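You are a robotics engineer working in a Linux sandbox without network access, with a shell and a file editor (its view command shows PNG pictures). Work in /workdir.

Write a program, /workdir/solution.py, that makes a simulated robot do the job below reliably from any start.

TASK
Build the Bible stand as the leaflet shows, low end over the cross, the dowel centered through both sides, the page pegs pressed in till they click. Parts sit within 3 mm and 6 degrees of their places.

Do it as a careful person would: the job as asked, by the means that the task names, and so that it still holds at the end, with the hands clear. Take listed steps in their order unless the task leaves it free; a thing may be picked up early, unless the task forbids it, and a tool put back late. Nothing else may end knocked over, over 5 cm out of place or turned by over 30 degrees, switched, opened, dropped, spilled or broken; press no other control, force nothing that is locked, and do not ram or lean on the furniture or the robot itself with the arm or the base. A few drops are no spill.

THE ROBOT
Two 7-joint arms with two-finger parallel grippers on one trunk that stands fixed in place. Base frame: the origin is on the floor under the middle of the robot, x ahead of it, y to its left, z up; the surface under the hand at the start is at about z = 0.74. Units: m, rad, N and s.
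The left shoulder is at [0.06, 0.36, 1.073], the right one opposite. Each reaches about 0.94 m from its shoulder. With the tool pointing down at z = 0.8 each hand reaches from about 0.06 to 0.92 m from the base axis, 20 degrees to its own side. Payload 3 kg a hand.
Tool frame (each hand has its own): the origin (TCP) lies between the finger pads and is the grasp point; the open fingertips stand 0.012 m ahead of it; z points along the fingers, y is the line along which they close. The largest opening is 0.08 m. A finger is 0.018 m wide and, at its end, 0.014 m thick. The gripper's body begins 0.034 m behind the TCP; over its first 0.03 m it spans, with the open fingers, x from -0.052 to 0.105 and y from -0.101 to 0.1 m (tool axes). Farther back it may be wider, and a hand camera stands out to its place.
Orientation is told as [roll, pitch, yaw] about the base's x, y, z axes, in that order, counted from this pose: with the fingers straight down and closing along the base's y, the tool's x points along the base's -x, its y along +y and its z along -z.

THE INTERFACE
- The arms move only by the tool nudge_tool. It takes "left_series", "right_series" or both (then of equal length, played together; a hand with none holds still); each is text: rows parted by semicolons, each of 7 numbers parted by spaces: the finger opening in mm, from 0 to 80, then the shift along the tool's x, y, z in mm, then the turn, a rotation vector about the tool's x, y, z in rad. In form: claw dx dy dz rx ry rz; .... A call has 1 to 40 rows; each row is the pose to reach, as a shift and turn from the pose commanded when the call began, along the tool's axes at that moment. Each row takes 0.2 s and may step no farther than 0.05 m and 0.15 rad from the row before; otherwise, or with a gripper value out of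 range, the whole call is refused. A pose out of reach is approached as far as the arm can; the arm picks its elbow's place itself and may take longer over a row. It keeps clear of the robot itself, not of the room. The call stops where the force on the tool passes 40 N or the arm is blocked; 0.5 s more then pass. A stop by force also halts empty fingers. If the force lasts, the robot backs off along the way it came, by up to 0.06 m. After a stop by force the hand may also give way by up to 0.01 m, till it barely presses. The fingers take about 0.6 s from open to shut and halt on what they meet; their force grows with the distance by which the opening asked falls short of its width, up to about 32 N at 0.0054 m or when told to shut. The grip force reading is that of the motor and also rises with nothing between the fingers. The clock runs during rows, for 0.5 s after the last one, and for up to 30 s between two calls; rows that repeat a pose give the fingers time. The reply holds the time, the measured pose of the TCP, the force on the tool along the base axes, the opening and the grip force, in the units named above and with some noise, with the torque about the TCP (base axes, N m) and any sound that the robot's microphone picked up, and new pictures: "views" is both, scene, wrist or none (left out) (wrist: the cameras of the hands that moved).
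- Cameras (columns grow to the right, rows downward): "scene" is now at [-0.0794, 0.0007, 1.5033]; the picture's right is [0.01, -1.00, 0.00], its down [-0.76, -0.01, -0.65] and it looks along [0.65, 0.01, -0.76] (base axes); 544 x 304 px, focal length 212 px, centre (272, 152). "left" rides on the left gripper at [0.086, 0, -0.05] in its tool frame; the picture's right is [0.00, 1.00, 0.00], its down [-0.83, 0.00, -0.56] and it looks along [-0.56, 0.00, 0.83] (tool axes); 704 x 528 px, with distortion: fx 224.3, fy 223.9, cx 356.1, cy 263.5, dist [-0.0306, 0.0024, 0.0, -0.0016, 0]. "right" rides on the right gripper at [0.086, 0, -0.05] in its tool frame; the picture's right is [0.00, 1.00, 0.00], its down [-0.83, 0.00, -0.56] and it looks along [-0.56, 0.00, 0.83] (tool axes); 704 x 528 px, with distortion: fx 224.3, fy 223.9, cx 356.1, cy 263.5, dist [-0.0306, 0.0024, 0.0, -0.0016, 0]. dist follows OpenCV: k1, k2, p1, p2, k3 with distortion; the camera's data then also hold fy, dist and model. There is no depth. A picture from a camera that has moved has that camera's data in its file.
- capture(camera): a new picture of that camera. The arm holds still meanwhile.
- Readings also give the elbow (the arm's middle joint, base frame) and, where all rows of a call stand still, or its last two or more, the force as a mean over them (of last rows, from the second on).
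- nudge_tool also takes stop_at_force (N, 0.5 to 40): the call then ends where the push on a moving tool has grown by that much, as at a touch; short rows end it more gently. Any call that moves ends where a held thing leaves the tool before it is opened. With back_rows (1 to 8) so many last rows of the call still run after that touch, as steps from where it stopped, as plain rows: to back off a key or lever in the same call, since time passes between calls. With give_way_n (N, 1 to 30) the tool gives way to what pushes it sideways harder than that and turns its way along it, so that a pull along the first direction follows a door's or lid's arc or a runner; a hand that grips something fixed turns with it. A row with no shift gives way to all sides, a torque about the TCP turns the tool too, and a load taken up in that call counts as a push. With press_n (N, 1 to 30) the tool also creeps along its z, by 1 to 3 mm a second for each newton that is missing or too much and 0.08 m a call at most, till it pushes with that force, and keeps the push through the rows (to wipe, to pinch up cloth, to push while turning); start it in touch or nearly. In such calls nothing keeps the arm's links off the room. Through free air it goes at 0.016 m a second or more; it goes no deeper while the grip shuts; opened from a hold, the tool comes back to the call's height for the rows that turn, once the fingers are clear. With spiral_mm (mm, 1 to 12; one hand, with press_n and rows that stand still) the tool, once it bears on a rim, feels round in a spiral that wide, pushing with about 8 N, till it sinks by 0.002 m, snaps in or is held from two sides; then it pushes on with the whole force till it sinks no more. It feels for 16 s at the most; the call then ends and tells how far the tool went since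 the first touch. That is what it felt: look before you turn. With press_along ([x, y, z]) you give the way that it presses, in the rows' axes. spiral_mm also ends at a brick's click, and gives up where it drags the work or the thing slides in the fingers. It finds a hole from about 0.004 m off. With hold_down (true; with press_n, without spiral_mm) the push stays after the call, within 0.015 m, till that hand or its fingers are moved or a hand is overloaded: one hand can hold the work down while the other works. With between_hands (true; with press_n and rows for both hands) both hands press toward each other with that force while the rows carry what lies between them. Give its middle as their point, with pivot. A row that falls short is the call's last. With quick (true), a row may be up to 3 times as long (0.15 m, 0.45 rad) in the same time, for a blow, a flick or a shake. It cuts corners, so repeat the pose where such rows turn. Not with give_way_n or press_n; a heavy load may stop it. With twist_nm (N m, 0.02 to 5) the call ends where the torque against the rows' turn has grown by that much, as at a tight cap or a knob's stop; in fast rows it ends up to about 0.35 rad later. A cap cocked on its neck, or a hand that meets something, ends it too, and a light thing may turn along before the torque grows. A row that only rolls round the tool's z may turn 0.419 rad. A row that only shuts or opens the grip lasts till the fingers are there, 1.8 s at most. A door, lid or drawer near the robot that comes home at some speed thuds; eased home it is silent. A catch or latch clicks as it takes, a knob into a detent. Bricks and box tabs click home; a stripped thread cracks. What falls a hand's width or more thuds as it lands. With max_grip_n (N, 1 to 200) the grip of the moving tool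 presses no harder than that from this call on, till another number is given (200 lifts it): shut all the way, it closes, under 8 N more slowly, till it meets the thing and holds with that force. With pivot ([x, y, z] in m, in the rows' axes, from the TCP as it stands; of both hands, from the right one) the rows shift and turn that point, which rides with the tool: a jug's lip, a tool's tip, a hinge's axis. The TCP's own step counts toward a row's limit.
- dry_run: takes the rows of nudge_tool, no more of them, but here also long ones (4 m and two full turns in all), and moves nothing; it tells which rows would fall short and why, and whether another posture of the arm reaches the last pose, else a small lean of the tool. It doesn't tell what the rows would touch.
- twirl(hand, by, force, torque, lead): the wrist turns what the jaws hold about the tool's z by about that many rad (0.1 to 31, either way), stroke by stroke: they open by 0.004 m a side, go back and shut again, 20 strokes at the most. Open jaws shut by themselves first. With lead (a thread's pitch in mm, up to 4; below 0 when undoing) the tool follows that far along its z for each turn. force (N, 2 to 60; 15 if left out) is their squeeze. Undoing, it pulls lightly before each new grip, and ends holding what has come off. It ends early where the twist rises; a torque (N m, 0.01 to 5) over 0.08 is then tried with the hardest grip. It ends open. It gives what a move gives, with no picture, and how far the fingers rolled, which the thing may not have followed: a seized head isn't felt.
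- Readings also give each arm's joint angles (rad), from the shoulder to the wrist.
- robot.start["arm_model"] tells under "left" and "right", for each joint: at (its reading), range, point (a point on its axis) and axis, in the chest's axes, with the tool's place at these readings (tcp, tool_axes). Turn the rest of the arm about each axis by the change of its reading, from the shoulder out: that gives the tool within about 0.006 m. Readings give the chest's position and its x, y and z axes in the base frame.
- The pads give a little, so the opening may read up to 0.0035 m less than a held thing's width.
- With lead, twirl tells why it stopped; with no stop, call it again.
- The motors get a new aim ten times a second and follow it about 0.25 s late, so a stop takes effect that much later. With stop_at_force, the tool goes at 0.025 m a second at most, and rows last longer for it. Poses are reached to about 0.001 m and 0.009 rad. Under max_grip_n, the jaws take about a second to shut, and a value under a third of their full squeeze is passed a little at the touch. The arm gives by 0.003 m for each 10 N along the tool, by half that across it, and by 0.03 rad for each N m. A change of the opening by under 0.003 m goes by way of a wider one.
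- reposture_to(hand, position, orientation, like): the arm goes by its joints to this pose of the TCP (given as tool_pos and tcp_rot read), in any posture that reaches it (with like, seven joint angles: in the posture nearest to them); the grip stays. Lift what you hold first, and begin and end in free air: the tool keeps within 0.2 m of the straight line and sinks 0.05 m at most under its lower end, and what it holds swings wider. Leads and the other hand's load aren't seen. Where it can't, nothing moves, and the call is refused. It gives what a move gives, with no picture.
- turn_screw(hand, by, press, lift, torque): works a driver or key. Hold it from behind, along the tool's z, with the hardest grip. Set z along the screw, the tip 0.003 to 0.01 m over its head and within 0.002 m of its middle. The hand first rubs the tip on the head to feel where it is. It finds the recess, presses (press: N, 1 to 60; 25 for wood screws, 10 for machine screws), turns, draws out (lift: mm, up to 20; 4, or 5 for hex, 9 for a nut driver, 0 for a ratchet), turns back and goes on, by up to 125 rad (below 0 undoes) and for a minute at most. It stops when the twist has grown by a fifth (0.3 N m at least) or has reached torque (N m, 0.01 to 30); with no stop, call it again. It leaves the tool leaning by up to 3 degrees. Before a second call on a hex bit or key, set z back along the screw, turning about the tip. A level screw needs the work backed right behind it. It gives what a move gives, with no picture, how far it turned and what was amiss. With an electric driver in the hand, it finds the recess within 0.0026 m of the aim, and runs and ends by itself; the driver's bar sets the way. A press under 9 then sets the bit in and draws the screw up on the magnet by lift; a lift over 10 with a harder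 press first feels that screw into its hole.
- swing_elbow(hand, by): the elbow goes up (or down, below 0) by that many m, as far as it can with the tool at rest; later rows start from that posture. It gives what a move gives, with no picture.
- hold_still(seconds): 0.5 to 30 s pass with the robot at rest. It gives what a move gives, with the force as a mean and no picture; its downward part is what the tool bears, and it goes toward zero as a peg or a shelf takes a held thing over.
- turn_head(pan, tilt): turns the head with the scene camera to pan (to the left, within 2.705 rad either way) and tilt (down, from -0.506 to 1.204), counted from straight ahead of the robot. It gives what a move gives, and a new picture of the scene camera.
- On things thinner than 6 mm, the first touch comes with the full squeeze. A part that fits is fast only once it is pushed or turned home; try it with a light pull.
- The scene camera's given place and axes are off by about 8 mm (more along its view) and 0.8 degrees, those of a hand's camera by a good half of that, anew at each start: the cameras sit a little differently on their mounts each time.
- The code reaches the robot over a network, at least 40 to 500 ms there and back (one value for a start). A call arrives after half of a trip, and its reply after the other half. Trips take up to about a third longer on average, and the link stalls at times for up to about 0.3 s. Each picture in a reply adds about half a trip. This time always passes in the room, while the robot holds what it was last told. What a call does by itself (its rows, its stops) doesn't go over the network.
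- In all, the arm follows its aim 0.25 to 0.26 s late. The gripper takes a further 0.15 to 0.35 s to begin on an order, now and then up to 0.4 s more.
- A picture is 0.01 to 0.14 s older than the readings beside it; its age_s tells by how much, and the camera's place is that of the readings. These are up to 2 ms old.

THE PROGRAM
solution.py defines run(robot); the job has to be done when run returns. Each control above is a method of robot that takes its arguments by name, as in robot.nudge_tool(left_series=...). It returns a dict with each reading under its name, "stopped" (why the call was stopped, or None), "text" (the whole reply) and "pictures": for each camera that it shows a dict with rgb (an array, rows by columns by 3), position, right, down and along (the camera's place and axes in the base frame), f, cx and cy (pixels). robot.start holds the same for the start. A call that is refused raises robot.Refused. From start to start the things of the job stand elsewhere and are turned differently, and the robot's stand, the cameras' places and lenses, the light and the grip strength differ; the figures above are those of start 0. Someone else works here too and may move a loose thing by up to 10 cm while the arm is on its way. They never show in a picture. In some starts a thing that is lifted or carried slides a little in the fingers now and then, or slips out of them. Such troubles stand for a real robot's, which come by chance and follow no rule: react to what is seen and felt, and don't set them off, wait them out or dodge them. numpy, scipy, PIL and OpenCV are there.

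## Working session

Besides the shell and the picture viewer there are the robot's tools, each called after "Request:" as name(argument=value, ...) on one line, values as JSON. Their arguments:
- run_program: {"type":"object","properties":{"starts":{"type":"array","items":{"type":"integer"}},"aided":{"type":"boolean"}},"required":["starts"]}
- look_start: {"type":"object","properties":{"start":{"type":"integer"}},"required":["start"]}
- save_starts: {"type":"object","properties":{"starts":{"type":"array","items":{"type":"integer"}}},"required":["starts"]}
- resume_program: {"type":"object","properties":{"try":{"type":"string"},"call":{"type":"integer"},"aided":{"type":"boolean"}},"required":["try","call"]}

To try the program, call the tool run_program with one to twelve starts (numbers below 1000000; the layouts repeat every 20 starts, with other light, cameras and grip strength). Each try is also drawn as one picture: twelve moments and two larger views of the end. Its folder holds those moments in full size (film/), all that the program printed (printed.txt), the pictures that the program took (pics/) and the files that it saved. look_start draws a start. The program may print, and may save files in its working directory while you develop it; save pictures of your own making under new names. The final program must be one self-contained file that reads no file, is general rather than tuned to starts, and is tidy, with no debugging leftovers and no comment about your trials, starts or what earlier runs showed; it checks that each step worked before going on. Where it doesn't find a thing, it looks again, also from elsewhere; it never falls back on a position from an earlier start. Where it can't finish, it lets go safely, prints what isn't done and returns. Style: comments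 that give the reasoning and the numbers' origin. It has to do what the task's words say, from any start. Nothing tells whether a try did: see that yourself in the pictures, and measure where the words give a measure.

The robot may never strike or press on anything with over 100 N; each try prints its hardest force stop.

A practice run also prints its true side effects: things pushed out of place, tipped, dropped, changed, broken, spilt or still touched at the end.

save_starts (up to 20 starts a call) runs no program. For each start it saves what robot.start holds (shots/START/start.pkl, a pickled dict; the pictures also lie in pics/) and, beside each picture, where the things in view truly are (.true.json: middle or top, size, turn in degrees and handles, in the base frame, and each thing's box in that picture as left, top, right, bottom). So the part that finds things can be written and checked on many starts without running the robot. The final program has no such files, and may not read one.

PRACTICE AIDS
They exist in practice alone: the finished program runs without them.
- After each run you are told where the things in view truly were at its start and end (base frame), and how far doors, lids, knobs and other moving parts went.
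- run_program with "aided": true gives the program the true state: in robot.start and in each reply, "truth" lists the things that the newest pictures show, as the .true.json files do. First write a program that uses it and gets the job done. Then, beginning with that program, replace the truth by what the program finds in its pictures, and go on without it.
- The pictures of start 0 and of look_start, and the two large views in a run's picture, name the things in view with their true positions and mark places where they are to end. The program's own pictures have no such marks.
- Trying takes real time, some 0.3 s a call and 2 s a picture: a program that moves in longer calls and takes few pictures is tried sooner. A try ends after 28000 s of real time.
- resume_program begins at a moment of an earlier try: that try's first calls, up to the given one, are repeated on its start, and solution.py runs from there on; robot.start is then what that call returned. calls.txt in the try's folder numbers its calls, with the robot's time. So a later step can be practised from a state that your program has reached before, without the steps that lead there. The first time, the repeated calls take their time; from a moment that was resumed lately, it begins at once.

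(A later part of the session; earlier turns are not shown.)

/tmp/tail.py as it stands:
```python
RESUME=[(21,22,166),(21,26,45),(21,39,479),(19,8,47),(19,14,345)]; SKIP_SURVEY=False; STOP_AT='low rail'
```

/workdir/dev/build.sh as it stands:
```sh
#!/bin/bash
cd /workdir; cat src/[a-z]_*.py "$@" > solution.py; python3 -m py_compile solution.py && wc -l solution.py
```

```bash
cd /workdir; cat dev/hook.py; cat dev/ed.py; cat dev/tr.sh; cat dev/sv.py; cat dev/pl.py; ls runs
```

```text
# ======================= dev instrumentation =======================
import pickle, time, traceback, sys, glob, builtins
np.set_printoptions(suppress=True,linewidth=220,precision=2)
class Dev: cost={}; w0=time.time(); n=0; t=0; calls=0; save=True; last_truth=[]; truth={}; job=None; log=None; sups=[]; on_call=None; dry=0
def log(*a):
    if Dev.log is None: Dev.log=open('log.txt','w')
    builtins.print(*a,file=Dev.log,flush=True)
def print(*a,**k): log('>>>',*a); builtins.print('#%d'%Dev.calls,*a)
def _note_truth(r):
    tr=r.get('truth')
    if isinstance(tr,dict): tr=tr.get('things',[]) if 'things' in tr else [t for v in tr.values() for t in (v['things'] if isinstance(v,dict) else v)]
    Dev.last_truth=tr or Dev.last_truth
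class Spy:
    def __init__(s,r): s.r=r; s.start=r.start; s.Refused=r.Refused; _note_truth(r.start)
    def __getattr__(s,name):
        def f(**kw):
            if Dev.on_call: kw=Dev.on_call(name,kw) or kw
            w0=time.time(); t0=Dev.t; r=getattr(s.r,name)(**kw); c=Dev.cost.setdefault(name,[0,0,0]); c[0]+=1; c[1]+=time.time()-w0; c[2]+=r.get('t',t0)-t0; Dev.t=r.get('t',Dev.t); _note_truth(r)
            Dev.calls+=name!='dry_run' or DRY_COUNTS
            extra=[l for l in (r.get('text') or '').split('\n') if l and not l.startswith(('t:','left_','right_','chest','head','left joints','right joints','every row'))]
            extra=[l.replace('the force on the tool changed by as much as was asked; the commanded pose now lies on the row\'s line, as far along as the tool got','touch') for l in extra]
            extra=[l for l in extra if not l.startswith('stops so far')]
            if name in('swing_elbow','reposture_to'): extra=[kw['hand']]+extra
            if any('out of reach' in l for l in extra) or name in('swing_elbow','reposture_to'): extra+=[h[0]+str(np.array(r[h+'_joint angles'])) for h in ('left','right')]
            if name!='capture' and extra: log('      #%d t=%.1f'%(Dev.calls,Dev.t),name[:3],' | '.join(l[:150] for l in extra))
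            Dev.reply=r
            return r
        return f
DRY_COUNTS=True
def _fmt(T): return '%s %s'%(T[:3,3]*1e3,np.degrees(Rotation.from_matrix(T[:3,:3]).as_euler('xyz')))
def wrapm(cls,name,after=None,before=None):
    old=getattr(cls,name)
    def new(self,*a,**k):
        b=before(self,*a,**k) if before else None
        r=old(self,*a,**k)
        if after: after(self,r,b,*a,**k)
        return r
    setattr(cls,name,new)
def _F(a): return np.array(Dev.reply.get(a.name+'_mean force') or Dev.reply.get(a.name+'_wrist_force') or [0,0,0])
def _settled(self,r,b,goal,tip=(0,0,0),*a,**k):
    log('    settle #%d calls=%d miss'%(Dev.calls,Dev.calls-b),(apply(self.tool,tip)-apply(goal,tip))*1e3,untwist(inv(goal)@self.tool)[3:]*1e3)
wrapm(Arm,'settle',_settled,lambda *a,**k:Dev.calls)
wrapm(Arm,'slide',lambda self,r,b,v,*a,**k:log('    slide #%d'%Dev.calls,self.name,'asked',np.array(v)*1e3,'went',(self.tool[:3,3]-b)*1e3,'stop',r,'F',_F(self),'w %.1f'%self.width),lambda self,*a,**k:self.tool[:3,3].copy())
wrapm(Arm,'fingers',lambda self,r,b,o,*a,**k:log('    fingers #%d'%Dev.calls,self.name,'%.0f'%o,'w %.1f'%self.width,'F',_F(self)))
wrapm(Arm,'move',lambda self,r,b,*g,**k:self.part and len(g)>1 and log('    carried #%d'%Dev.calls,self.name,'at %.2f'%g[0][2,3]))
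def _parts(job): return [(p.shape.name,p.pose,p.seat and p.seat.name,[a.name for a in job.arms if a.part is p]) for p in job.world.parts]
def _captured(self,v,b):
    Dev.n+=1; v.n=Dev.n; v.hand=self.name; v.truth=Dev.last_truth
    if Dev.save:
        d=dict(png=cv2.imencode('.png',v.rgb)[1],nominal=v.nominal,eye=v.eye,blockers=v.blockers,focal=v.focal,centre=v.centre,dist=v.dist,hand=self.name,
               tools={a.name:a.tool for a in (self,self.other)},widths={a.name:a.width for a in (self,self.other)},call=Dev.calls,truth=Dev.last_truth,parts=_parts(Dev.job))
        pickle.dump(d,open('v_%03d.pkl'%Dev.n,'wb'))
wrapm(Arm,'capture',_captured)
wrapm(World,'fit',lambda self,fit,b,*a,**k:Dev.sups.append('%.2f'%fit.support))
_loc=World.locate
def _locate(self,group,views,frame,*a,**k):
    Dev.sups=[]; ids=[v.n for v in views]; head='  locate #%d %s+%d v%s'%(Dev.calls,group[0].shape.name,len(group)-1,ids if len(ids)<5 else 'many'); T0=group[0].pose
    try: _loc(self,group,views,frame,*a,**k)
    except Trouble: log(head,'FAILED',Dev.sups); raise
    seat=Dev.job.seat; x=untwist(inv(frame)@group[0].pose@inv(T0)@frame)
    log(head,'sup','/'.join(Dev.sups),'x',x[:3]*1e3,np.degrees(x[3:6]),*(('seat',_fmt(inv(self.place_of(seat))@group[0].pose)) if group[0].shape is seat.shape else ('at',_fmt(group[0].pose))))
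World.locate=_locate
def _picked(self,r,b,*a,**k):
    if not k.get('ask',True): return
    if r[1] is None: return log('  pick %.1fs none'%(time.process_time()-b))
    part,arm,g,place=r[1]; T=place@g.tool
    log('  pick %.1fs total %.0f'%(time.process_time()-b,r[0]),arm.name,part.shape.name,'tcp',T[:3,3]*1e3,'ypr',np.degrees(hand_angles(T)),'held at',g.held[:3,3]*1e3,'cost %.1f open %.0f'%(g.cost,g.opening),'crowd %.1f'%self.world.crowding(hand(T,g.opening),4,[part]))
wrapm(Plan,'pick',_picked,lambda *a,**k:time.process_time())
wrapm(Plan,'drawing',lambda self,r,b,*a:log('  drawing %.1fs cost %.0f'%(time.process_time()-b,r[0]),*((r[1][0].name,r[1][1][:3,3]*1e3,np.degrees(hand_angles(r[1][1])),'way',r[1][2]*1e3) if r[1] else ())),lambda *a:time.process_time())
wrapm(Plan,'laying',lambda self,r,b,*a:log('  laying %.1fs'%(time.process_time()-b),r[:3,3]*1e3,np.degrees(hand_angles(r))),lambda *a:time.process_time())
for _n in ('hand_over','put_down'): wrapm(Job,_n,None,lambda self,*a,_n=_n,**k:print(_n))
wrapm(World,'refit',lambda self,r,b,part,*a,**k:setattr(part,'sup',r))
wrapm(World,'review',lambda self,r,b,views:log('  review',[(p.shape.name,'%.2f'%p.sup,p in self.parts) for p in b if hasattr(p,'sup')]),lambda self,views:self.stand() if self.plinth else [])
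def _found(self,r,b,views):
    Dev.views=views; log('  find_all v%d-%d %.0fs missing'%(min(v.n for v in views),max(v.n for v in views),time.process_time()-b),{s.name:self.missing(s) for s in KIT if self.missing(s)})
wrapm(World,'find_all',_found,lambda *a:time.process_time())
TN={'stand plinth':PLINTH,'sloped stand side':SIDE,'notched rail':RAIL,'book ledge':LEDGE,'long dowel':DOWEL,'page peg':PEG}
def _surveyed(self,r,b):
    w=self.world; tr={(t['name'],tuple(t['centre'])):t for v in Dev.views for t in v.truth if t['name'] in TN and 'centre' in t}; worst=0
    for p in w.parts:
        c=[(np.linalg.norm(p.middle()-t['centre'])*1e3,t['tilt']) for t in tr.values() if TN[t['name']] is p.shape]; e=min(c) if c else (-1,-1); worst=max(worst,e[0])
        log('   ',p.shape.name,'sup %.2f'%getattr(p,'sup',0),_fmt(p.pose),'truth err %.1f tilt %s'%e,*((p.seat.name,_fmt(inv(w.place_of(p.seat))@p.twin(w.place_of(p.seat)))) if p.seat else ()))
    if worst>2.5: print('SURVEY ERROR %.1f'%worst)
    Dev.final=list(tr.values())
wrapm(Job,'survey',_surveyed)
def verdict():
    if not any(t['name']=='stand plinth' for t in getattr(Dev,'final',[])): return 'no truth'
    T=getattr(Dev,'final',[]); pl=[t for t in T if t['name']=='stand plinth']
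    if not pl: return 'no truth'
    F=shift(*pl[0]['centre'][:2],PLINTH_TOP)@Dev.job.world.plinth.pose@shift(*-Dev.job.world.plinth.pose[:3,:3].T@Dev.job.world.plinth.pose[:3,3]); out=[]
    for s in SEATS:
        c=[np.linalg.norm(apply(F@s.pose,s.shape.middle)-t['centre'])*1e3 for t in T if TN[t['name']] is s.shape]; out.append(min(c) if c else 99)
    return ('GOOD ' if max(out)<2.6 else 'BAD ')+' '.join('%.1f'%x for x in out)
def save_state(job,tag):
    pickle.dump(dict(parts=_parts(job),clutter=job.world.clutter,spots=job.world.spots,calls=Dev.calls,n=Dev.n,arms={a.name:dict(opening=a.opening,mount=a.mount,offsets=a.offsets,grip=a.grip) for a in job.arms}),open('state_%04d.pkl'%Dev.calls,'wb'))
    log('== %s  (call %d, t=%.0f) wall %.0f cpu %.0f'%(tag,Dev.calls,Dev.t,time.time()-Dev.w0,time.process_time()))
wrapm(Job,'mount',None,lambda self,seat:save_state(self,seat.name))
wrapm(Job,'survey',None,lambda self:save_state(self,'survey'))
def load_state(job,f):
    d=pickle.load(open(f,'rb')); SH={s.name:s for s in KIT}; ST={s.name:s for s in SEATS}
    job.world.parts=[Part(SH[n],T) for n,T,s,h in d['parts']]; job.world.clutter=d['clutter']; job.world.spots=d['spots']; Dev.calls=d['calls']; Dev.n=d['n']
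    for p,q in zip(job.world.parts,d['parts']): p.seat=ST.get(q[2])
    for a in job.arms: a.__dict__.update(d['arms'][a.name])
RESUME=[]; SKIP_SURVEY=False; STOP_AT=None
def _stop(self,seat):
    if seat.name==STOP_AT: raise SystemError('stop')
wrapm(Job,'mount',None,_stop)
def run(robot):
    job=Dev.job=Job(Spy(robot))
    try:
        if robot.start['t']>1:
            import re
            def when(r): return float(re.search(r'call %d, t=(\d+)'%r[2],open('/workdir/runs/%03d_start%d/log.txt'%r[:2]).read())[1])
            r=min(RESUME,key=lambda r:abs(when(r)-robot.start['t'])); log('resumed',r)
            load_state(job,'/workdir/runs/%03d_start%d/state_%04d.pkl'%r)
            if SKIP_SURVEY:
                def once(): del job.survey
                job.survey=once
        job.build()
    except Exception: traceback.print_exc(file=sys.stdout,limit=-3)
    print(verdict(),'t=%.0f wall %.0f cpu %.0f pics %d'%(Dev.t,time.time()-Dev.w0,time.process_time(),Dev.n))
def sub(name, old, new, count=1):
    import glob
    p, = glob.glob('/workdir/src/%s_*.py' % name) if len(name) == 1 else [name]
    s = open(p).read()
    assert s.count(old) == count, (p, s.count(old), old[:80])
    open(p, 'w').write(s.replace(old, new))
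def between(name, start, end, new):
    import glob
    p, = glob.glob('/workdir/src/%s_*.py' % name) if len(name) == 1 else [name]
    s = open(p).read(); assert s.count(start) == 1, (s.count(start), start)
    i = s.index(start); j = s.index(end, i + 1)
    open(p, 'w').write(s[:i] + new + s[j:])
#!/bin/bash
# tr.sh rundir [lines before] [width]
grep -v "truth err" $1/log.txt | sed 's/ *| *stops so far: [0-9]*, the hardest at [0-9]* N//; s/stops so far: [0-9]*, the hardest at [0-9]* N *|* *//; s/ (1 is at the shoulder)//; s/approached as far as the arm can: //; s/; the commanded pose is now the measured one//; s/ (the readings are from after the stop)//' | grep -v " \(nud\|dry\|rep\) *$" | grep -B${2:-7} ">>> \(At\|SURVEY\)" | cut -c1-${3:-200}
# sv.py run id,id,... [cols] [scale] [o]
from dv import *
a=sys.argv; V=views(a[1],[int(i) for i in a[2].split(',')]); cols=int(a[3]) if len(a)>3 else 3; sc=float(a[4]) if len(a)>4 else 1
mont([overlay(v,sc=sc) for v in V],cols,'/workdir/dev/a.png') if len(a)>5 else mont([bright(v.rgb)[::-1,::-1] for v in V],cols,'/workdir/dev/a.png',sc)
from dv import *
import time
ST=pickle.load(open('/workdir/shots/0/start.pkl','rb'))
class Fake:
    start=ST
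    class Refused(Exception): pass
def load(run,call):
    job=Job(Fake()); d=pickle.load(open('/workdir/runs/%s/state_%04d.pkl'%(run,call),'rb')); S={s.name:s for s in SEATS}
    job.world.parts=[Part(SH[n],T) for n,T,s,h in d['parts']]; job.world.clutter=d['clutter']; job.world.spots=d['spots']
    for p,q in zip(job.world.parts,d['parts']): p.seat=S.get(q[2])
    for a in job.arms: a.reaches=lambda *g:True; a.tool=hand_pose((0.40,0.42*a.sign,1.1))
    return job
def seat(n): return next(s for s in SEATS if s.name==n)
def showpick(job,cost,o,t=0):
    if o is None: print('   none %.1fs'%t); return
    part,arm,g,place=o; T=place@g.tool
    print('   %.1fs cost %.1f'%(t,cost),arm.name,part.shape.name,'tcp',T[:3,3]*1e3,'ypr',np.degrees(hand_angles(T)),'held',g.held[:3,3]*1e3,'g %.1f w %.0f open %.0f'%(g.cost,g.width,g.opening),'crowd %.1f'%job.world.crowding(hand(T,g.opening),4,[part]),'gap %.1f'%(1e3*part.gap(hand(T,g.opening))))
002_start1
003_start0
004_start0
005_start0
006_start0
007_start0
008_start0
009_start0
010_start0
011_start0
011_start2
011_start8
012_start1
012_start10
012_start11
012_start12
012_start2
012_start3
012_start4
012_start5
012_start6
012_start7
012_start8
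012_start9
013_start0
014_start0
014_start3
015_start0
016_start3
017_start0
018_start3
019_start10
019_start11
019_start12
019_start13
019_start14
019_start15
019_start16
019_start17
019_start18
019_start19
019_start8
019_start9
020_start12
021_start20
021_start21
021_start22
021_start23
021_start24
021_start25
021_start26
021_start27
021_start28
021_start30
021_start34
021_start39
022_start22
```

```bash
cd /workdir; echo "RESUME=[(21,22,166),(21,26,45),(21,39,479),(19,8,47),(19,14,345)]; SKIP_SURVEY=False; STOP_AT='dowel'" > /tmp/tail.py; dev/build.sh dev/hook.py /tmp/tail.py; for r in 021_start26 021_start39 019_start8 019_start14; do echo $r; grep "==" runs/$r/log.txt | head -20; done
```

```text
2010 solution.py
021_start26
== survey  (call 2, t=6) wall 5 cpu 1
== right side  (call 32, t=64) wall 251 cpu 38
== survey  (call 45, t=121) wall 288 cpu 39
== right side  (call 76, t=178) wall 466 cpu 91
== survey  (call 76, t=178) wall 469 cpu 92
== right side  (call 107, t=266) wall 598 cpu 137
== survey  (call 107, t=266) wall 599 cpu 138
== right side  (call 137, t=351) wall 769 cpu 188
== survey  (call 137, t=351) wall 770 cpu 188
== right side  (call 168, t=438) wall 919 cpu 236
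021_start39
== survey  (call 2, t=5) wall 7 cpu 1
== right side  (call 33, t=60) wall 241 cpu 37
== left side  (call 58, t=130) wall 318 cpu 40
== dowel  (call 88, t=186) wall 400 cpu 45
== low rail  (call 201, t=398) wall 806 cpu 114
== middle rail  (call 239, t=470) wall 894 cpu 121
== top rail  (call 273, t=547) wall 1007 cpu 139
== ledge  (call 312, t=647) wall 1137 cpu 176
== right peg  (call 346, t=711) wall 1208 cpu 181
== survey  (call 366, t=758) wall 1251 cpu 187
== right peg  (call 397, t=810) wall 1321 cpu 209
== survey  (call 407, t=861) wall 1359 cpu 215
== right peg  (call 437, t=913) wall 1437 cpu 237
== left peg  (call 473, t=997) wall 1524 cpu 246
== survey  (call 479, t=1019) wall 1535 cpu 246
== left peg  (call 509, t=1070) wall 1602 cpu 266
== survey  (call 509, t=1070) wall 1602 cpu 266
== left peg  (call 540, t=1143) wall 1675 cpu 288
== survey  (call 540, t=1143) wall 1675 cpu 288
== left peg  (call 571, t=1218) wall 1764 cpu 313
019_start8
== survey  (call 2, t=5) wall 3 cpu 1
== right side  (call 32, t=58) wall 219 cpu 35
== survey  (call 47, t=114) wall 265 cpu 36
== right side  (call 77, t=165) wall 380 cpu 67
== survey  (call 105, t=247) wall 470 cpu 71
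== right side  (call 195, t=415) wall 1104 cpu 294
== survey  (call 219, t=469) wall 1164 cpu 301
== right side  (call 309, t=637) wall 1789 cpu 507
== survey  (call 331, t=691) wall 1834 cpu 514
== right side  (call 421, t=859) wall 2221 cpu 690
019_start14
== survey  (call 2, t=5) wall 3 cpu 1
== right side  (call 32, t=57) wall 201 cpu 36
== left side  (call 57, t=124) wall 287 cpu 38
== dowel  (call 87, t=174) wall 376 cpu 41
== low rail  (call 186, t=374) wall 708 cpu 109
== middle rail  (call 211, t=427) wall 781 cpu 115
== top rail  (call 253, t=506) wall 893 cpu 129
== ledge  (call 279, t=568) wall 992 cpu 142
== right peg  (call 317, t=631) wall 1098 cpu 147
== left peg  (call 345, t=684) wall 1189 cpu 152
== survey  (call 365, t=739) wall 1258 cpu 155
== left peg  (call 395, t=775) wall 1334 cpu 176
== survey  (call 397, t=799) wall 1347 cpu 176
== left peg  (call 427, t=834) wall 1433 cpu 196
== survey  (call 429, t=856) wall 1444 cpu 196
== left peg  (call 459, t=891) wall 1573 cpu 221
== survey  (call 469, t=931) wall 1605 cpu 221
== left peg  (call 499, t=966) wall 1709 cpu 251
```

Request:
resume_program(try="021_start26", call=45, aided=true)

```text
start 26: the program ran to its end; ended at 1802 s after 1816 calls; force stops 0; side effects: none; picture: runs/023_start26/film.png
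truly, at the start (base frame, m): stand plinth middle [0.527, -0.063, 0.751], turned -83.0 degrees; sloped stand side middle [0.57, -0.267, 0.815], turned -86.0 degrees; sloped stand side middle [0.572, -0.305, 0.815], turned -86.0 degrees; notched rail middle [0.51, 0.099, 0.76], turned -7.0 degrees; notched rail middle [0.514, 0.132, 0.76], turned -7.0 degrees; notched rail middle [0.518, 0.166, 0.76], turned -7.0 degrees; book ledge middle [0.522, 0.2, 0.772], turned -7.0 degrees; long dowel middle [0.357, -0.1, 0.757], turned -78.0 degrees; page peg middle [0.371, 0.104, 0.757], turned -106.0 degrees; page peg middle [0.599, -0.21, 0.757], turned 151.0 degrees; rail holder middle [0.516, 0.149, 0.746], turned -7.0 degrees; dowel rest middle [0.369, -0.156, 0.748], turned -78.0 degrees; side holder middle [0.571, -0.286, 0.748], turned 4.0 degrees; bible stand leaflet middle [0.739, -0.014, 0.873], turned -89.0 degrees; orange highlighter barrel middle [0.465, -0.483, 0.783], turned -78.0 degrees; green highlighter barrel middle [0.407, -0.483, 0.783], turned -99.0 degrees
truly, at the end (base frame, m): stand plinth middle [0.527, -0.063, 0.751], turned -83.0 degrees; sloped stand side middle [0.534, -0.127, 0.818], turned -84.0 degrees; sloped stand side middle [0.52, 0.002, 0.818], turned -83.0 degrees; notched rail middle [0.51, 0.099, 0.76], turned -7.0 degrees; notched rail middle [0.514, 0.132, 0.76], turned -7.0 degrees; notched rail middle [0.518, 0.166, 0.76], turned -7.0 degrees; book ledge middle [0.522, 0.2, 0.772], turned -7.0 degrees; long dowel middle [0.352, -0.1, 0.757], turned -76.0 degrees; page peg middle [0.371, 0.104, 0.757], turned -106.0 degrees; page peg middle [0.599, -0.21, 0.757], turned 151.0 degrees; bible stand leaflet middle [0.739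, -0.014, 0.873], turned -89.0 degrees; side holder middle [0.571, -0.285, 0.748], turned 4.0 degrees; dowel rest middle [0.366, -0.156, 0.748], turned -76.0 degrees; green highlighter barrel middle [0.407, -0.483, 0.783], turned -99.0 degrees; orange highlighter barrel middle [0.465, -0.483, 0.783], turned -78.0 degrees; purple highlighter barrel middle [0.523, -0.483, 0.783], turned -84.0 degrees
truly, parts that move: light switch rocker turns from -7 (shut) to 7 (open) degrees: 7 at the start, 7 to 7 on the way, 7 at the end; door lever turns from 0 (shut) to 40 (open) degrees: -0 at the start, -0 to -0 on the way, -0 at the end
#111 At the right side: the side is not where it was.
#155 hand_over
#764 At the right side: the side cannot be set in as it is held.
#764 put_down
#1108 hand_over
#1128 At the right side: the left arm does not reach where it should.
#1130 put_down
#1195 hand_over
#1215 At the right side: the left arm does not reach where it should.
#1217 put_down
#1278 hand_over
#1320 At the right side: the left hand does not get to the seat of the right side.
#1322 put_down
#1403 hand_over
#1435 At the right side: the side cannot be set in as it is held.
#1435 put_down
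#1811 hand_over
Traceback (most recent call last):
  File "solution.py", line 1879, in build
    self.mount(seat)
    ~~~~~~~~~~^^^^^^
  File "solution.py", line 1922, in new
    b=before(self,*a,**k) if before else None
      ~~~~~~^^^^^^^^^^^^^
  File "solution.py", line 1994, in _stop
    if seat.name==STOP_AT: raise SystemError('stop')
                           ^^^^^^^^^^^^^^^^^^^^^^^^^
SystemError: stop
#1861 BAD 0.6 130.4 218.2 173.0 181.4 199.5 276.4 179.4 182.0 t=1801 wall 3208 cpu 351 pics 165
```

```bash
cd /workdir; grep -v "truth err" runs/023_start26/log.txt | grep -v "dry " | cut -c1-260 | head -150
```

```text
resumed (21, 26, 45)
== survey  (call 47, t=125) wall 75 cpu 1
      #63 t=154.8 rep left | l[-0.16 -0.67 -0.02  2.62 -0.01  1.19 -0.17] | r[-0.07 -0.66 -0.1   2.61 -0.06  1.2  -0.12]
  review [('plinth', '0.84', True)]
  find_all v17-30 41s missing {}
== left side  (call 78, t=183) wall 184 cpu 51
  pick 0.7s total 22 right side tcp [ 644.23 -321.09  873.61] ypr [  1.94 -10.78  10.34] held at [ 70.14   0.   116.11] cost 11.0 open 18 crowd 0.7
  locate #81 side+0 v[31] sup 0.66/0.63 x [ 1.03 -0.12 -0.04] [0.01 0.01 0.13] seat [  18.33 -311.69   -2.66] [10.17  0.06 -2.52]
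    slide #82 right asked [ -0.63  -1.64 -57.05] went [ -1.5  -2.5 -56. ] stop False F [0.01 0.21 0.  ] w 18.2
  locate #83 side+0 v[31, 32] sup 0.65/0.65 x [-2.06 -0.03 -0.11] [ 0.   -0.01 -0.04] seat [  16.29 -311.48   -2.77] [10.17  0.05 -2.56]
    settle #85 calls=2 miss [0.41 0.22 0.35] [ 0.24 -2.32  2.02]
    slide #86 right asked [  4.91   5.37 -29.34] went [  4.6   4.4 -29.2] stop False F [ 0.05 -0.12  0.36] w 18.2
    settle #88 calls=2 miss [-0.11  0.13  0.24] [ 0.24 -2.32  2.02]
    fingers #89 right 0 w 8.5 F [ 0.05  0.   -0.07]
    slide #90 right asked [ 0.  0. 30.] went [ 1.3 -0.5 30.5] stop False F [-0.21  0.   -0.68] w 8.5
    carried #92 right at 1.02
  locate #95 plinth+0 v[33, 34] sup 0.89/0.90 x [-0.02  0.16 -0.  ] [ 0.    0.   -0.09] at [527.34 -62.41 762.  ] [ 0.   -0.    6.47]
  locate #95 side+0 v[33, 34] sup 0.69/0.69/0.68/0.68/0.69/0.68 x [-0.8   0.23  0.2 ] [0.07 0.07 0.11] seat [ 0.3   1.55 43.67] [0.35 0.18 0.02]
    settle #98 calls=3 miss [-0.2  -0.24  0.17] [ 2.8   3.2  -0.19]
      #99 t=252.4 nud stopped in row 14 (right hand): touch
    slide #99 right asked [ -0.    -0.   -19.67] went [  0.5   0.5 -15.3] stop True F [-1.2 -0.7 -0.2] w 8.5
  locate #101 plinth+0 v[35, 36] sup 0.81/0.81 x [ 0.22  0.37 -0.  ] [0.   0.   0.05] at [527.51 -62.02 762.  ] [0.   0.   6.52]
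  locate #101 side+0 v[35, 36] sup 0.67/0.67/0.67/0.39/0.67/0.66 x [-0.23  0.36 -0.37] [0.12 0.06 0.07] seat [0.14 0.15 0.91] [-0.27  0.3  -0.16]
    fingers #102 right 18 w 19.0 F [-0.32 -0.03 -0.18]
  locate #105 plinth+0 v[37, 38] sup 0.85/0.85 x [-0.25 -0.28 -0.  ] [ 0.    0.   -0.03] at [527.3  -62.32 762.  ] [0.   0.   6.48]
  locate #105 side+0 v[37, 38] sup 0.70 x [0.32 0.12 0.63] [-0.15 -0.09  0.  ] seat [0.32 0.12 0.63] [-0.15 -0.09  0.  ]
== right side  (call 105, t=258) wall 241 cpu 54
      #108 t=269.2 rep right | l[-0.14 -0.67 -0.03  2.62 -0.02  1.19 -0.15] | r[-0.16 -0.67 -0.01  2.62 -0.01  1.19 -0.17]
  pick 0.1s total 2 right side tcp [ 561.94 -299.32  827.49] ypr [ -8.29 -28.91  30.23] held at [ 8.   0.  66.4] cost 0.0 open 18 crowd 0.0
  locate #111 side+0 v[39] FAILED ['0.12', '0.16']
>>> At the right side: the side is not where it was.
== survey  (call 113, t=280) wall 254 cpu 55
  review [('plinth', '0.86', True), ('side', '0.70', True)]
  find_all v40-53 22s missing {}
== right side  (call 143, t=336) wall 340 cpu 86
  pick 1.0s total 56 left side tcp [ 484.03 -316.21  768.67] ypr [ 5.53 -0.28 -4.42] held at [-65.     5.23  19.6 ] cost 15.5 open 59 crowd 0.0
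  locate #150 side+0 v[54] sup 0.79/0.79 x [-0.61 -0.11  0.15] [ 0.02  0.02 -0.27] seat [  -6.84 -163.      5.63] [100.61  -0.26  -1.27]
    slide #151 left asked [  0.51  -1.33 -58.73] went [  0.5  -1.  -58. ] stop False F [ 0.15  0.13 -0.32] w 59.0
  locate #152 side+0 v[54, 55] sup 0.77/0.77 x [-0.09 -0.1  -0.  ] [0.03 0.08 0.14] seat [  -7.07 -163.1     5.66] [100.65  -0.18  -1.12]
    settle #152 calls=0 miss [0.1  0.63 0.62] [ 2.06 -0.76  0.27]
    slide #153 left asked [  0.21  -2.88 -30.53] went [  0.1  -3.3 -30.5] stop False F [ 0.03 -0.02 -0.3 ] w 59.0
    settle #153 calls=0 miss [-0.11 -0.42  0.03] [ 2.06 -0.76  0.27]
    fingers #154 left 0 w 41.4 F [-0.25  0.01 -0.07]
    slide #155 left asked [ 0.  0. 30.] went [-0.4  0.5 29.2] stop False F [ 0.04  0.17 -1.01] w 41.4
>>> hand_over
>>> At the right side: the side cannot be set in as it is held.
>>> put_down
    slide #765 left asked [ 0.  0. 30.] went [-0.3  0.  30.1] stop False F [-0.12 -0.09 -0.42] w 41.3
  laying 7.5s [ 460.51 -308.19  768.74] [-134.61   -0.23   -4.47]
    carried #1063 left at 0.92
    slide #1064 left asked [ -0.    -0.   -54.37] went [ -1.9  -1.2 -53.3] stop False F [-0.32  0.27  0.07] w 41.3
    fingers #1065 left 51 w 51.2 F [-0.05 -0.1  -0.18]
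      #1068 t=743.9 rep left | l[-0.17 -0.67 -0.    2.62 -0.01  1.19 -0.17] | r[-0.03 -0.67 -0.13  2.62 -0.08  1.19 -0.11]
== survey  (call 1068, t=744) wall 1678 cpu 99
  review [('plinth', '0.85', True), ('side', '0.70', True)]
  find_all v56-69 21s missing {}
== right side  (call 1098, t=799) wall 1752 cpu 127
  pick 0.4s total 50 right side tcp [ 461.1  -308.48  752.4 ] ypr [45.54  0.16 -0.4 ] held at [-65.   8.  21.] cost 8.0 open 58 crowd 0.0
  locate #1101 side+0 v[70] sup 0.71/0.71 x [-0.05  0.05  0.34] [-0.01  0.02 -0.04] seat [-131.15 -229.05  -16.94] [  90.4    -0.18 -141.03]
    slide #1102 right asked [ -0.81   0.34 -59.69] went [ -1.9   1.2 -61.1] stop False F [-0.03 -0.08  0.04] w 58.0
  locate #1103 side+0 v[70, 71] sup 0.70/0.70 x [ 0.02 -0.08  0.09] [ 0.01  0.03 -0.02] seat [-131.15 -229.14  -16.88] [  90.37   -0.2  -141.04]
    settle #1105 calls=2 miss [ 0.07 -0.04  0.04] [ 2.51 -0.5  -0.02]
      #1106 t=841.8 nud stopped in row 10 (right hand): touch
    slide #1106 right asked [ -0.    -0.18 -30.04] went [ -0.2  -0.9 -30.2] stop True F [0.31 0.22 0.63] w 58.0
    fingers #1107 right 0 w 40.8 F [0.12 0.   0.23]
    slide #1108 right asked [ 0.  0. 30.] went [-0.4  0.8 30.3] stop False F [-0.04  0.16 -0.74] w 40.8
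>>> hand_over
    carried #1123 right at 0.80
  locate #1126 side+0 v[72, 73] sup 0.64/0.62/0.62/0.62/0.49/0.61/0.20 x [-0.61  0.7   0.3 ] [ 0.89 -2.36  0.13] seat [-90.99  44.57 107.74] [  49.7    12.71 -147.52]
      #1127 t=864.1 nud left hand out of reach, approached as far as the arm can: row 2 (row 2: joint 6 at its end (1 is at the shoulder); short by 0.029 m and 0.017 rad) | l[-0.17  0.12  1.1   2.84 -0.03 -0.57 -1.75] | r[ 0.21  0.26  0.26  2.26  0.91  0.9  -1
      #1128 t=865.2 nud left hand out of reach, approached as far as the arm can: row 1 (row 1: joint 6 at its end (1 is at the shoulder); short by 0.021 m and 0.017 rad) | l[-0.07  0.16  1.02  2.81  0.02 -0.57 -1.81] | r[ 0.21  0.26  0.26  2.26  0.91  0.9  -1
>>> At the right side: the left arm does not reach where it should.
>>> put_down
    slide #1131 right asked [ 0.  0. 30.] went [ 0.9  0.3 29.8] stop False F [-0.06  0.08 -0.47] w 40.8
  laying 2.5s [ 410.42 -354.29  795.11] [-19.32 -11.    40.91]
    carried #1144 right at 0.93
      #1145 t=893.6 nud stopped in row 25 (right hand): touch
    slide #1145 right asked [ -0.    -0.   -52.13] went [  1.7  -0.6 -45.3] stop True F [ 0.5 -0.1  0.3] w 40.9
    fingers #1146 right 51 w 51.3 F [-0.08  0.05  0.06]
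      #1149 t=904.1 rep right | l[ 0.07 -0.68 -0.21  2.61 -0.14  1.2  -0.05] | r[-0.16 -0.67 -0.01  2.62 -0.01  1.19 -0.17]
== survey  (call 1149, t=904) wall 1829 cpu 131
      #1165 t=933.8 rep left | l[-0.16 -0.67 -0.01  2.62 -0.01  1.19 -0.16] | r[-0.16 -0.67 -0.01  2.62 -0.01  1.19 -0.17]
  review [('plinth', '0.87', True), ('side', '0.71', True)]
  find_all v74-87 19s missing {}
== right side  (call 1180, t=961) wall 1902 cpu 160
  pick 0.8s total 50 right side tcp [ 415.52 -344.09  771.43] ypr [-20.05  -8.33   4.95] held at [-65.   8.  21.] cost 8.0 open 58 crowd 0.0
  locate #1183 side+0 v[88] sup 0.72/0.72 x [-0.17 -0.21  0.28] [ 0.01  0.02 -0.04] seat [-208.51 -192.16   -9.38] [ 85.05   8.31 153.4 ]
    slide #1184 right asked [  0.16  -1.89 -59.03] went [ -0.4  -2.3 -57. ] stop False F [ 0.03 -0.06  0.  ] w 58.2
  locate #1185 side+0 v[88, 89] sup 0.70/0.70 x [-0.16  0.07  0.26] [ 0.03  0.02 -0.07] seat [-208.72 -192.04   -9.15] [ 85.02   8.28 153.33]
    settle #1188 calls=3 miss [-0.46 -0.01 -0.17] [ 2.46  1.69 -2.75]
    slide #1189 right asked [  5.39   0.97 -29.4 ] went [  6.2   1.3 -29.1] stop False F [0.13 0.07 0.23] w 58.2
    settle #1193 calls=4 miss [-0.29  0.13  0.4 ] [ 2.46  1.69 -2.75]
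    fingers #1194 right 0 w 40.6 F [ 0.37 -0.17  0.23]
    slide #1195 right asked [ 0.  0. 30.] went [ 0.1  0.8 30.4] stop False F [ 0.2   0.22 -0.53] w 40.6
>>> hand_over
    carried #1210 right at 0.82
  locate #1213 side+0 v[90, 91] sup 0.63/0.63/0.63/0.62/0.45/0.63/0.56 x [-0.73  0.14  0.82] [ 0.47  0.37 -0.12] seat [-90.5   42.15 108.52] [  49.74   10.8  -145.2 ]
      #1214 t=1035.3 nud left hand out of reach, approached as far as the arm can: row 1 (row 1: joint 6 at its end (1 is at the shoulder); short by 0.007 m and 0.0 rad) | l[-0.33  0.11  1.26  2.85 -0.01 -0.57 -1.73] | r[ 0.08  0.27  0.39  2.27  0.87  0.88 -0.
      #1215 t=1036.7 nud left hand out of reach, approached as far as the arm can: row 1 (row 1: joint 6 at its end (1 is at the shoulder); short by 0.025 m and 0.017 rad) | l[-0.06  0.13  1.01  2.82  0.02 -0.57 -1.76] | r[ 0.08  0.27  0.39  2.27  0.87  0.88 -
>>> At the right side: the left arm does not reach where it should.
>>> put_down
    slide #1218 right asked [ 0.  0. 30.] went [ 0.5 -0.1 29.7] stop False F [-0.22 -0.06 -0.72] w 40.6
  laying 2.7s [ 433.44 -306.29  792.48] [ 20.97 -11.    40.79]
    carried #1231 right at 0.93
      #1232 t=1064.8 nud stopped in row 27 (right hand): touch
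    slide #1232 right asked [ -0.    -0.   -53.36] went [ -0.6   0.4 -49.1] stop True F [ 0.2  0.6 -1.3] w 40.6
    fingers #1233 right 51 w 50.9 F [ 0.   -0.11 -0.06]
      #1236 t=1075.0 rep right | l[ 0.03 -0.67 -0.18  2.61 -0.12  1.19 -0.07] | r[-0.16 -0.67 -0.01  2.62 -0.01  1.19 -0.17]
== survey  (call 1236, t=1075) wall 1990 cpu 165
  review [('plinth', '0.86', True), ('side', '0.70', True)]
  find_all v92-105 18s missing {}
== right side  (call 1266, t=1131) wall 2059 cpu 191
  pick 0.9s total 55 right side tcp [ 422.14 -288.89  771.1 ] ypr [26.26 -8.92 12.44] held at [-65.     5.23  19.6 ] cost 15.5 open 51 crowd 0.0
  locate #1269 side+0 v[106] sup 0.66/0.66 x [-0.21 -0.09  0.32] [ 0.04  0.04 -0.14] seat [-183.53 -188.13   -5.  ] [  92.5     8.89 -160.39]
    slide #1270 right asked [  0.93  -2.79 -56.9 ] went [  1.6  -3.1 -56.7] stop False F [ 0.31  0.16 -0.05] w 50.8
  locate #1271 side+0 v[106, 107] sup 0.66/0.66 x [-0.11 -0.03  0.11] [0.05 0.1  0.13] seat [-183.51 -188.11   -4.97] [  92.41    8.83 -160.27]
    settle #1272 calls=1 miss [-0.02 -0.49  0.42] [-0.82 -0.17 -3.29]
    slide #1273 right asked [  1.16   8.35 -29.35] went [  2.    8.6 -30.1] stop False F [-0.01  0.15 -0.28] w 50.8
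    settle #1276 calls=3 miss [-0.16 -0.55  0.25] [-0.82 -0.17 -3.29]
    fingers #1277 right 0 w 41.3 F [ 0.02 -0.26  0.11]
    slide #1278 right asked [ 0.  0. 30.] went [-0.8  0.  31.1] stop False F [ 0.17 -0.25 -0.64] w 41.3
>>> hand_over
    carried #1295 right at 0.82
  locate #1298 side+0 v[108, 109] sup 0.59/0.63/0.63/0.63/0.48/0.59/0.59 x [-0.54  0.21  0.62] [0.18 0.02 0.35] seat [-117.56   39.2   114.91] [  55.11   12.1  -165.34]
  locate #1300 side+0 v[108, 109, 110] sup 0.62/0.62/0.63/0.63/0.25/0.63/0.62 x [-0.19 -0.    0.24] [ 0.28 -0.07 -0.1 ] seat [-117.37   39.32  114.72] [  55.39   12.22 -165.39]
    settle #1308 calls=8 miss [0.01 0.13 0.09] [ 2.88 -0.76  6.97]
    slide #1309 left asked [  4.75 -23.86 -17.82] went [  4.  -24.  -17.6] stop False F [ 0.34 -0.03 -0.14] w 17.5
    settle #1315 calls=6 miss [0.25 0.06 0.42] [ 2.08 -2.51 -0.44]
    fingers #1316 left 0 w 8.9 F [-0.07 -0.29 -0.01]
    fingers #1317 right 51 w 51.4 F [ 0.11  0.   -0.19]
>>> At the right side: the left hand does not get to the seat of the right side.
>>> put_down
    slide #1323 left asked [ 0.  0. 30.] went [ 0.1 -0.6 29.9] stop False F [-0.08 -0.11 -0.64] w 8.9
  laying 2.4s [379.3 -56.5 942.1] [-171.31    3.38   53.63]
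    carried #1324 left at 0.94
      #1326 t=1258.2 nud left hand out of reach, approached as far as the arm can: row 19 (row 19: joint 1, 6 at its end (1 is at the shoulder); short by 0.003 m and 0.017 rad | l[ 2.86 -0.78 -2.18  2.64 -0.28 -0.58 -2.41] | r[-0.06 -0.67 -0.1   2.62 -0.07  1.
      #1327 t=1259.5 nud left hand out of reach, approached as far as the arm can: row 1 (row 1: joint 1, 6 at its end (1 is at the shoulder); short by 0.036 m and 0.017 rad) | l[ 2.86 -0.83 -2.18  2.62 -0.26 -0.58 -2.47] | r[-0.06 -0.67 -0.1   2.62 -0.07  1.1
    slide #1327 left asked [  -0.     -0.   -199.85] went [   2.5   -1.7 -125.9] stop False F [-0.1 -0.7 -0.6] w 8.9
    fingers #1328 left 19 w 18.8 F [-0.01 -0.03 -0.15]
      #1331 t=1273.7 swi left | left hand out of reach, approached as far as the arm can: row 1 | l[-0.45 -0.68  0.24  2.6   0.15  1.21 -0.32] | r[-0.06 -0.67 -0.1   2.62 -0.07  1.19 -0.12]
== survey  (call 1331, t=1274) wall 2198 cpu 197
  review [('plinth', '0.85', True), ('side', '0.70', True)]
  find_all v111-124 51s missing {'dowel': 1}
      #1392 t=1416.0 rep right | l[-0.24 -0.66  0.05  2.62  0.03  1.19 -0.22] | r[-0.15 -0.66 -0.02  2.61 -0.01  1.2  -0.17]
  find_all v111-138 51s missing {}
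== right side  (call 1392, t=1416) wall 2442 cpu 312
  pick 0.3s total 80 left side tcp [467.78 -99.83 776.3 ] ypr [  5.65 -15.2   -0.23] held at [-66.85  -9.94  21.  ] cost 11.8 open 58 crowd 8.8
  drawing 1.7s cost 93 right [ 385.31 -127.26  782.39] [45. -0.  0.] way [-14.69  21.25  -0.  ]
  locate #1396 side+0 v[139] sup 0.78/0.78 x [-0.58  0.17  0.28] [ 0.05  0.   -0.01] seat [-130.36   57.09    4.36] [-89.83   0.21 179.05]
    slide #1397 left asked [ -0.84  -0.25 -62.44] went [ -1.3  -1.1 -63.8] stop False F [-0.14  0.02 -0.07] w 58.1
```

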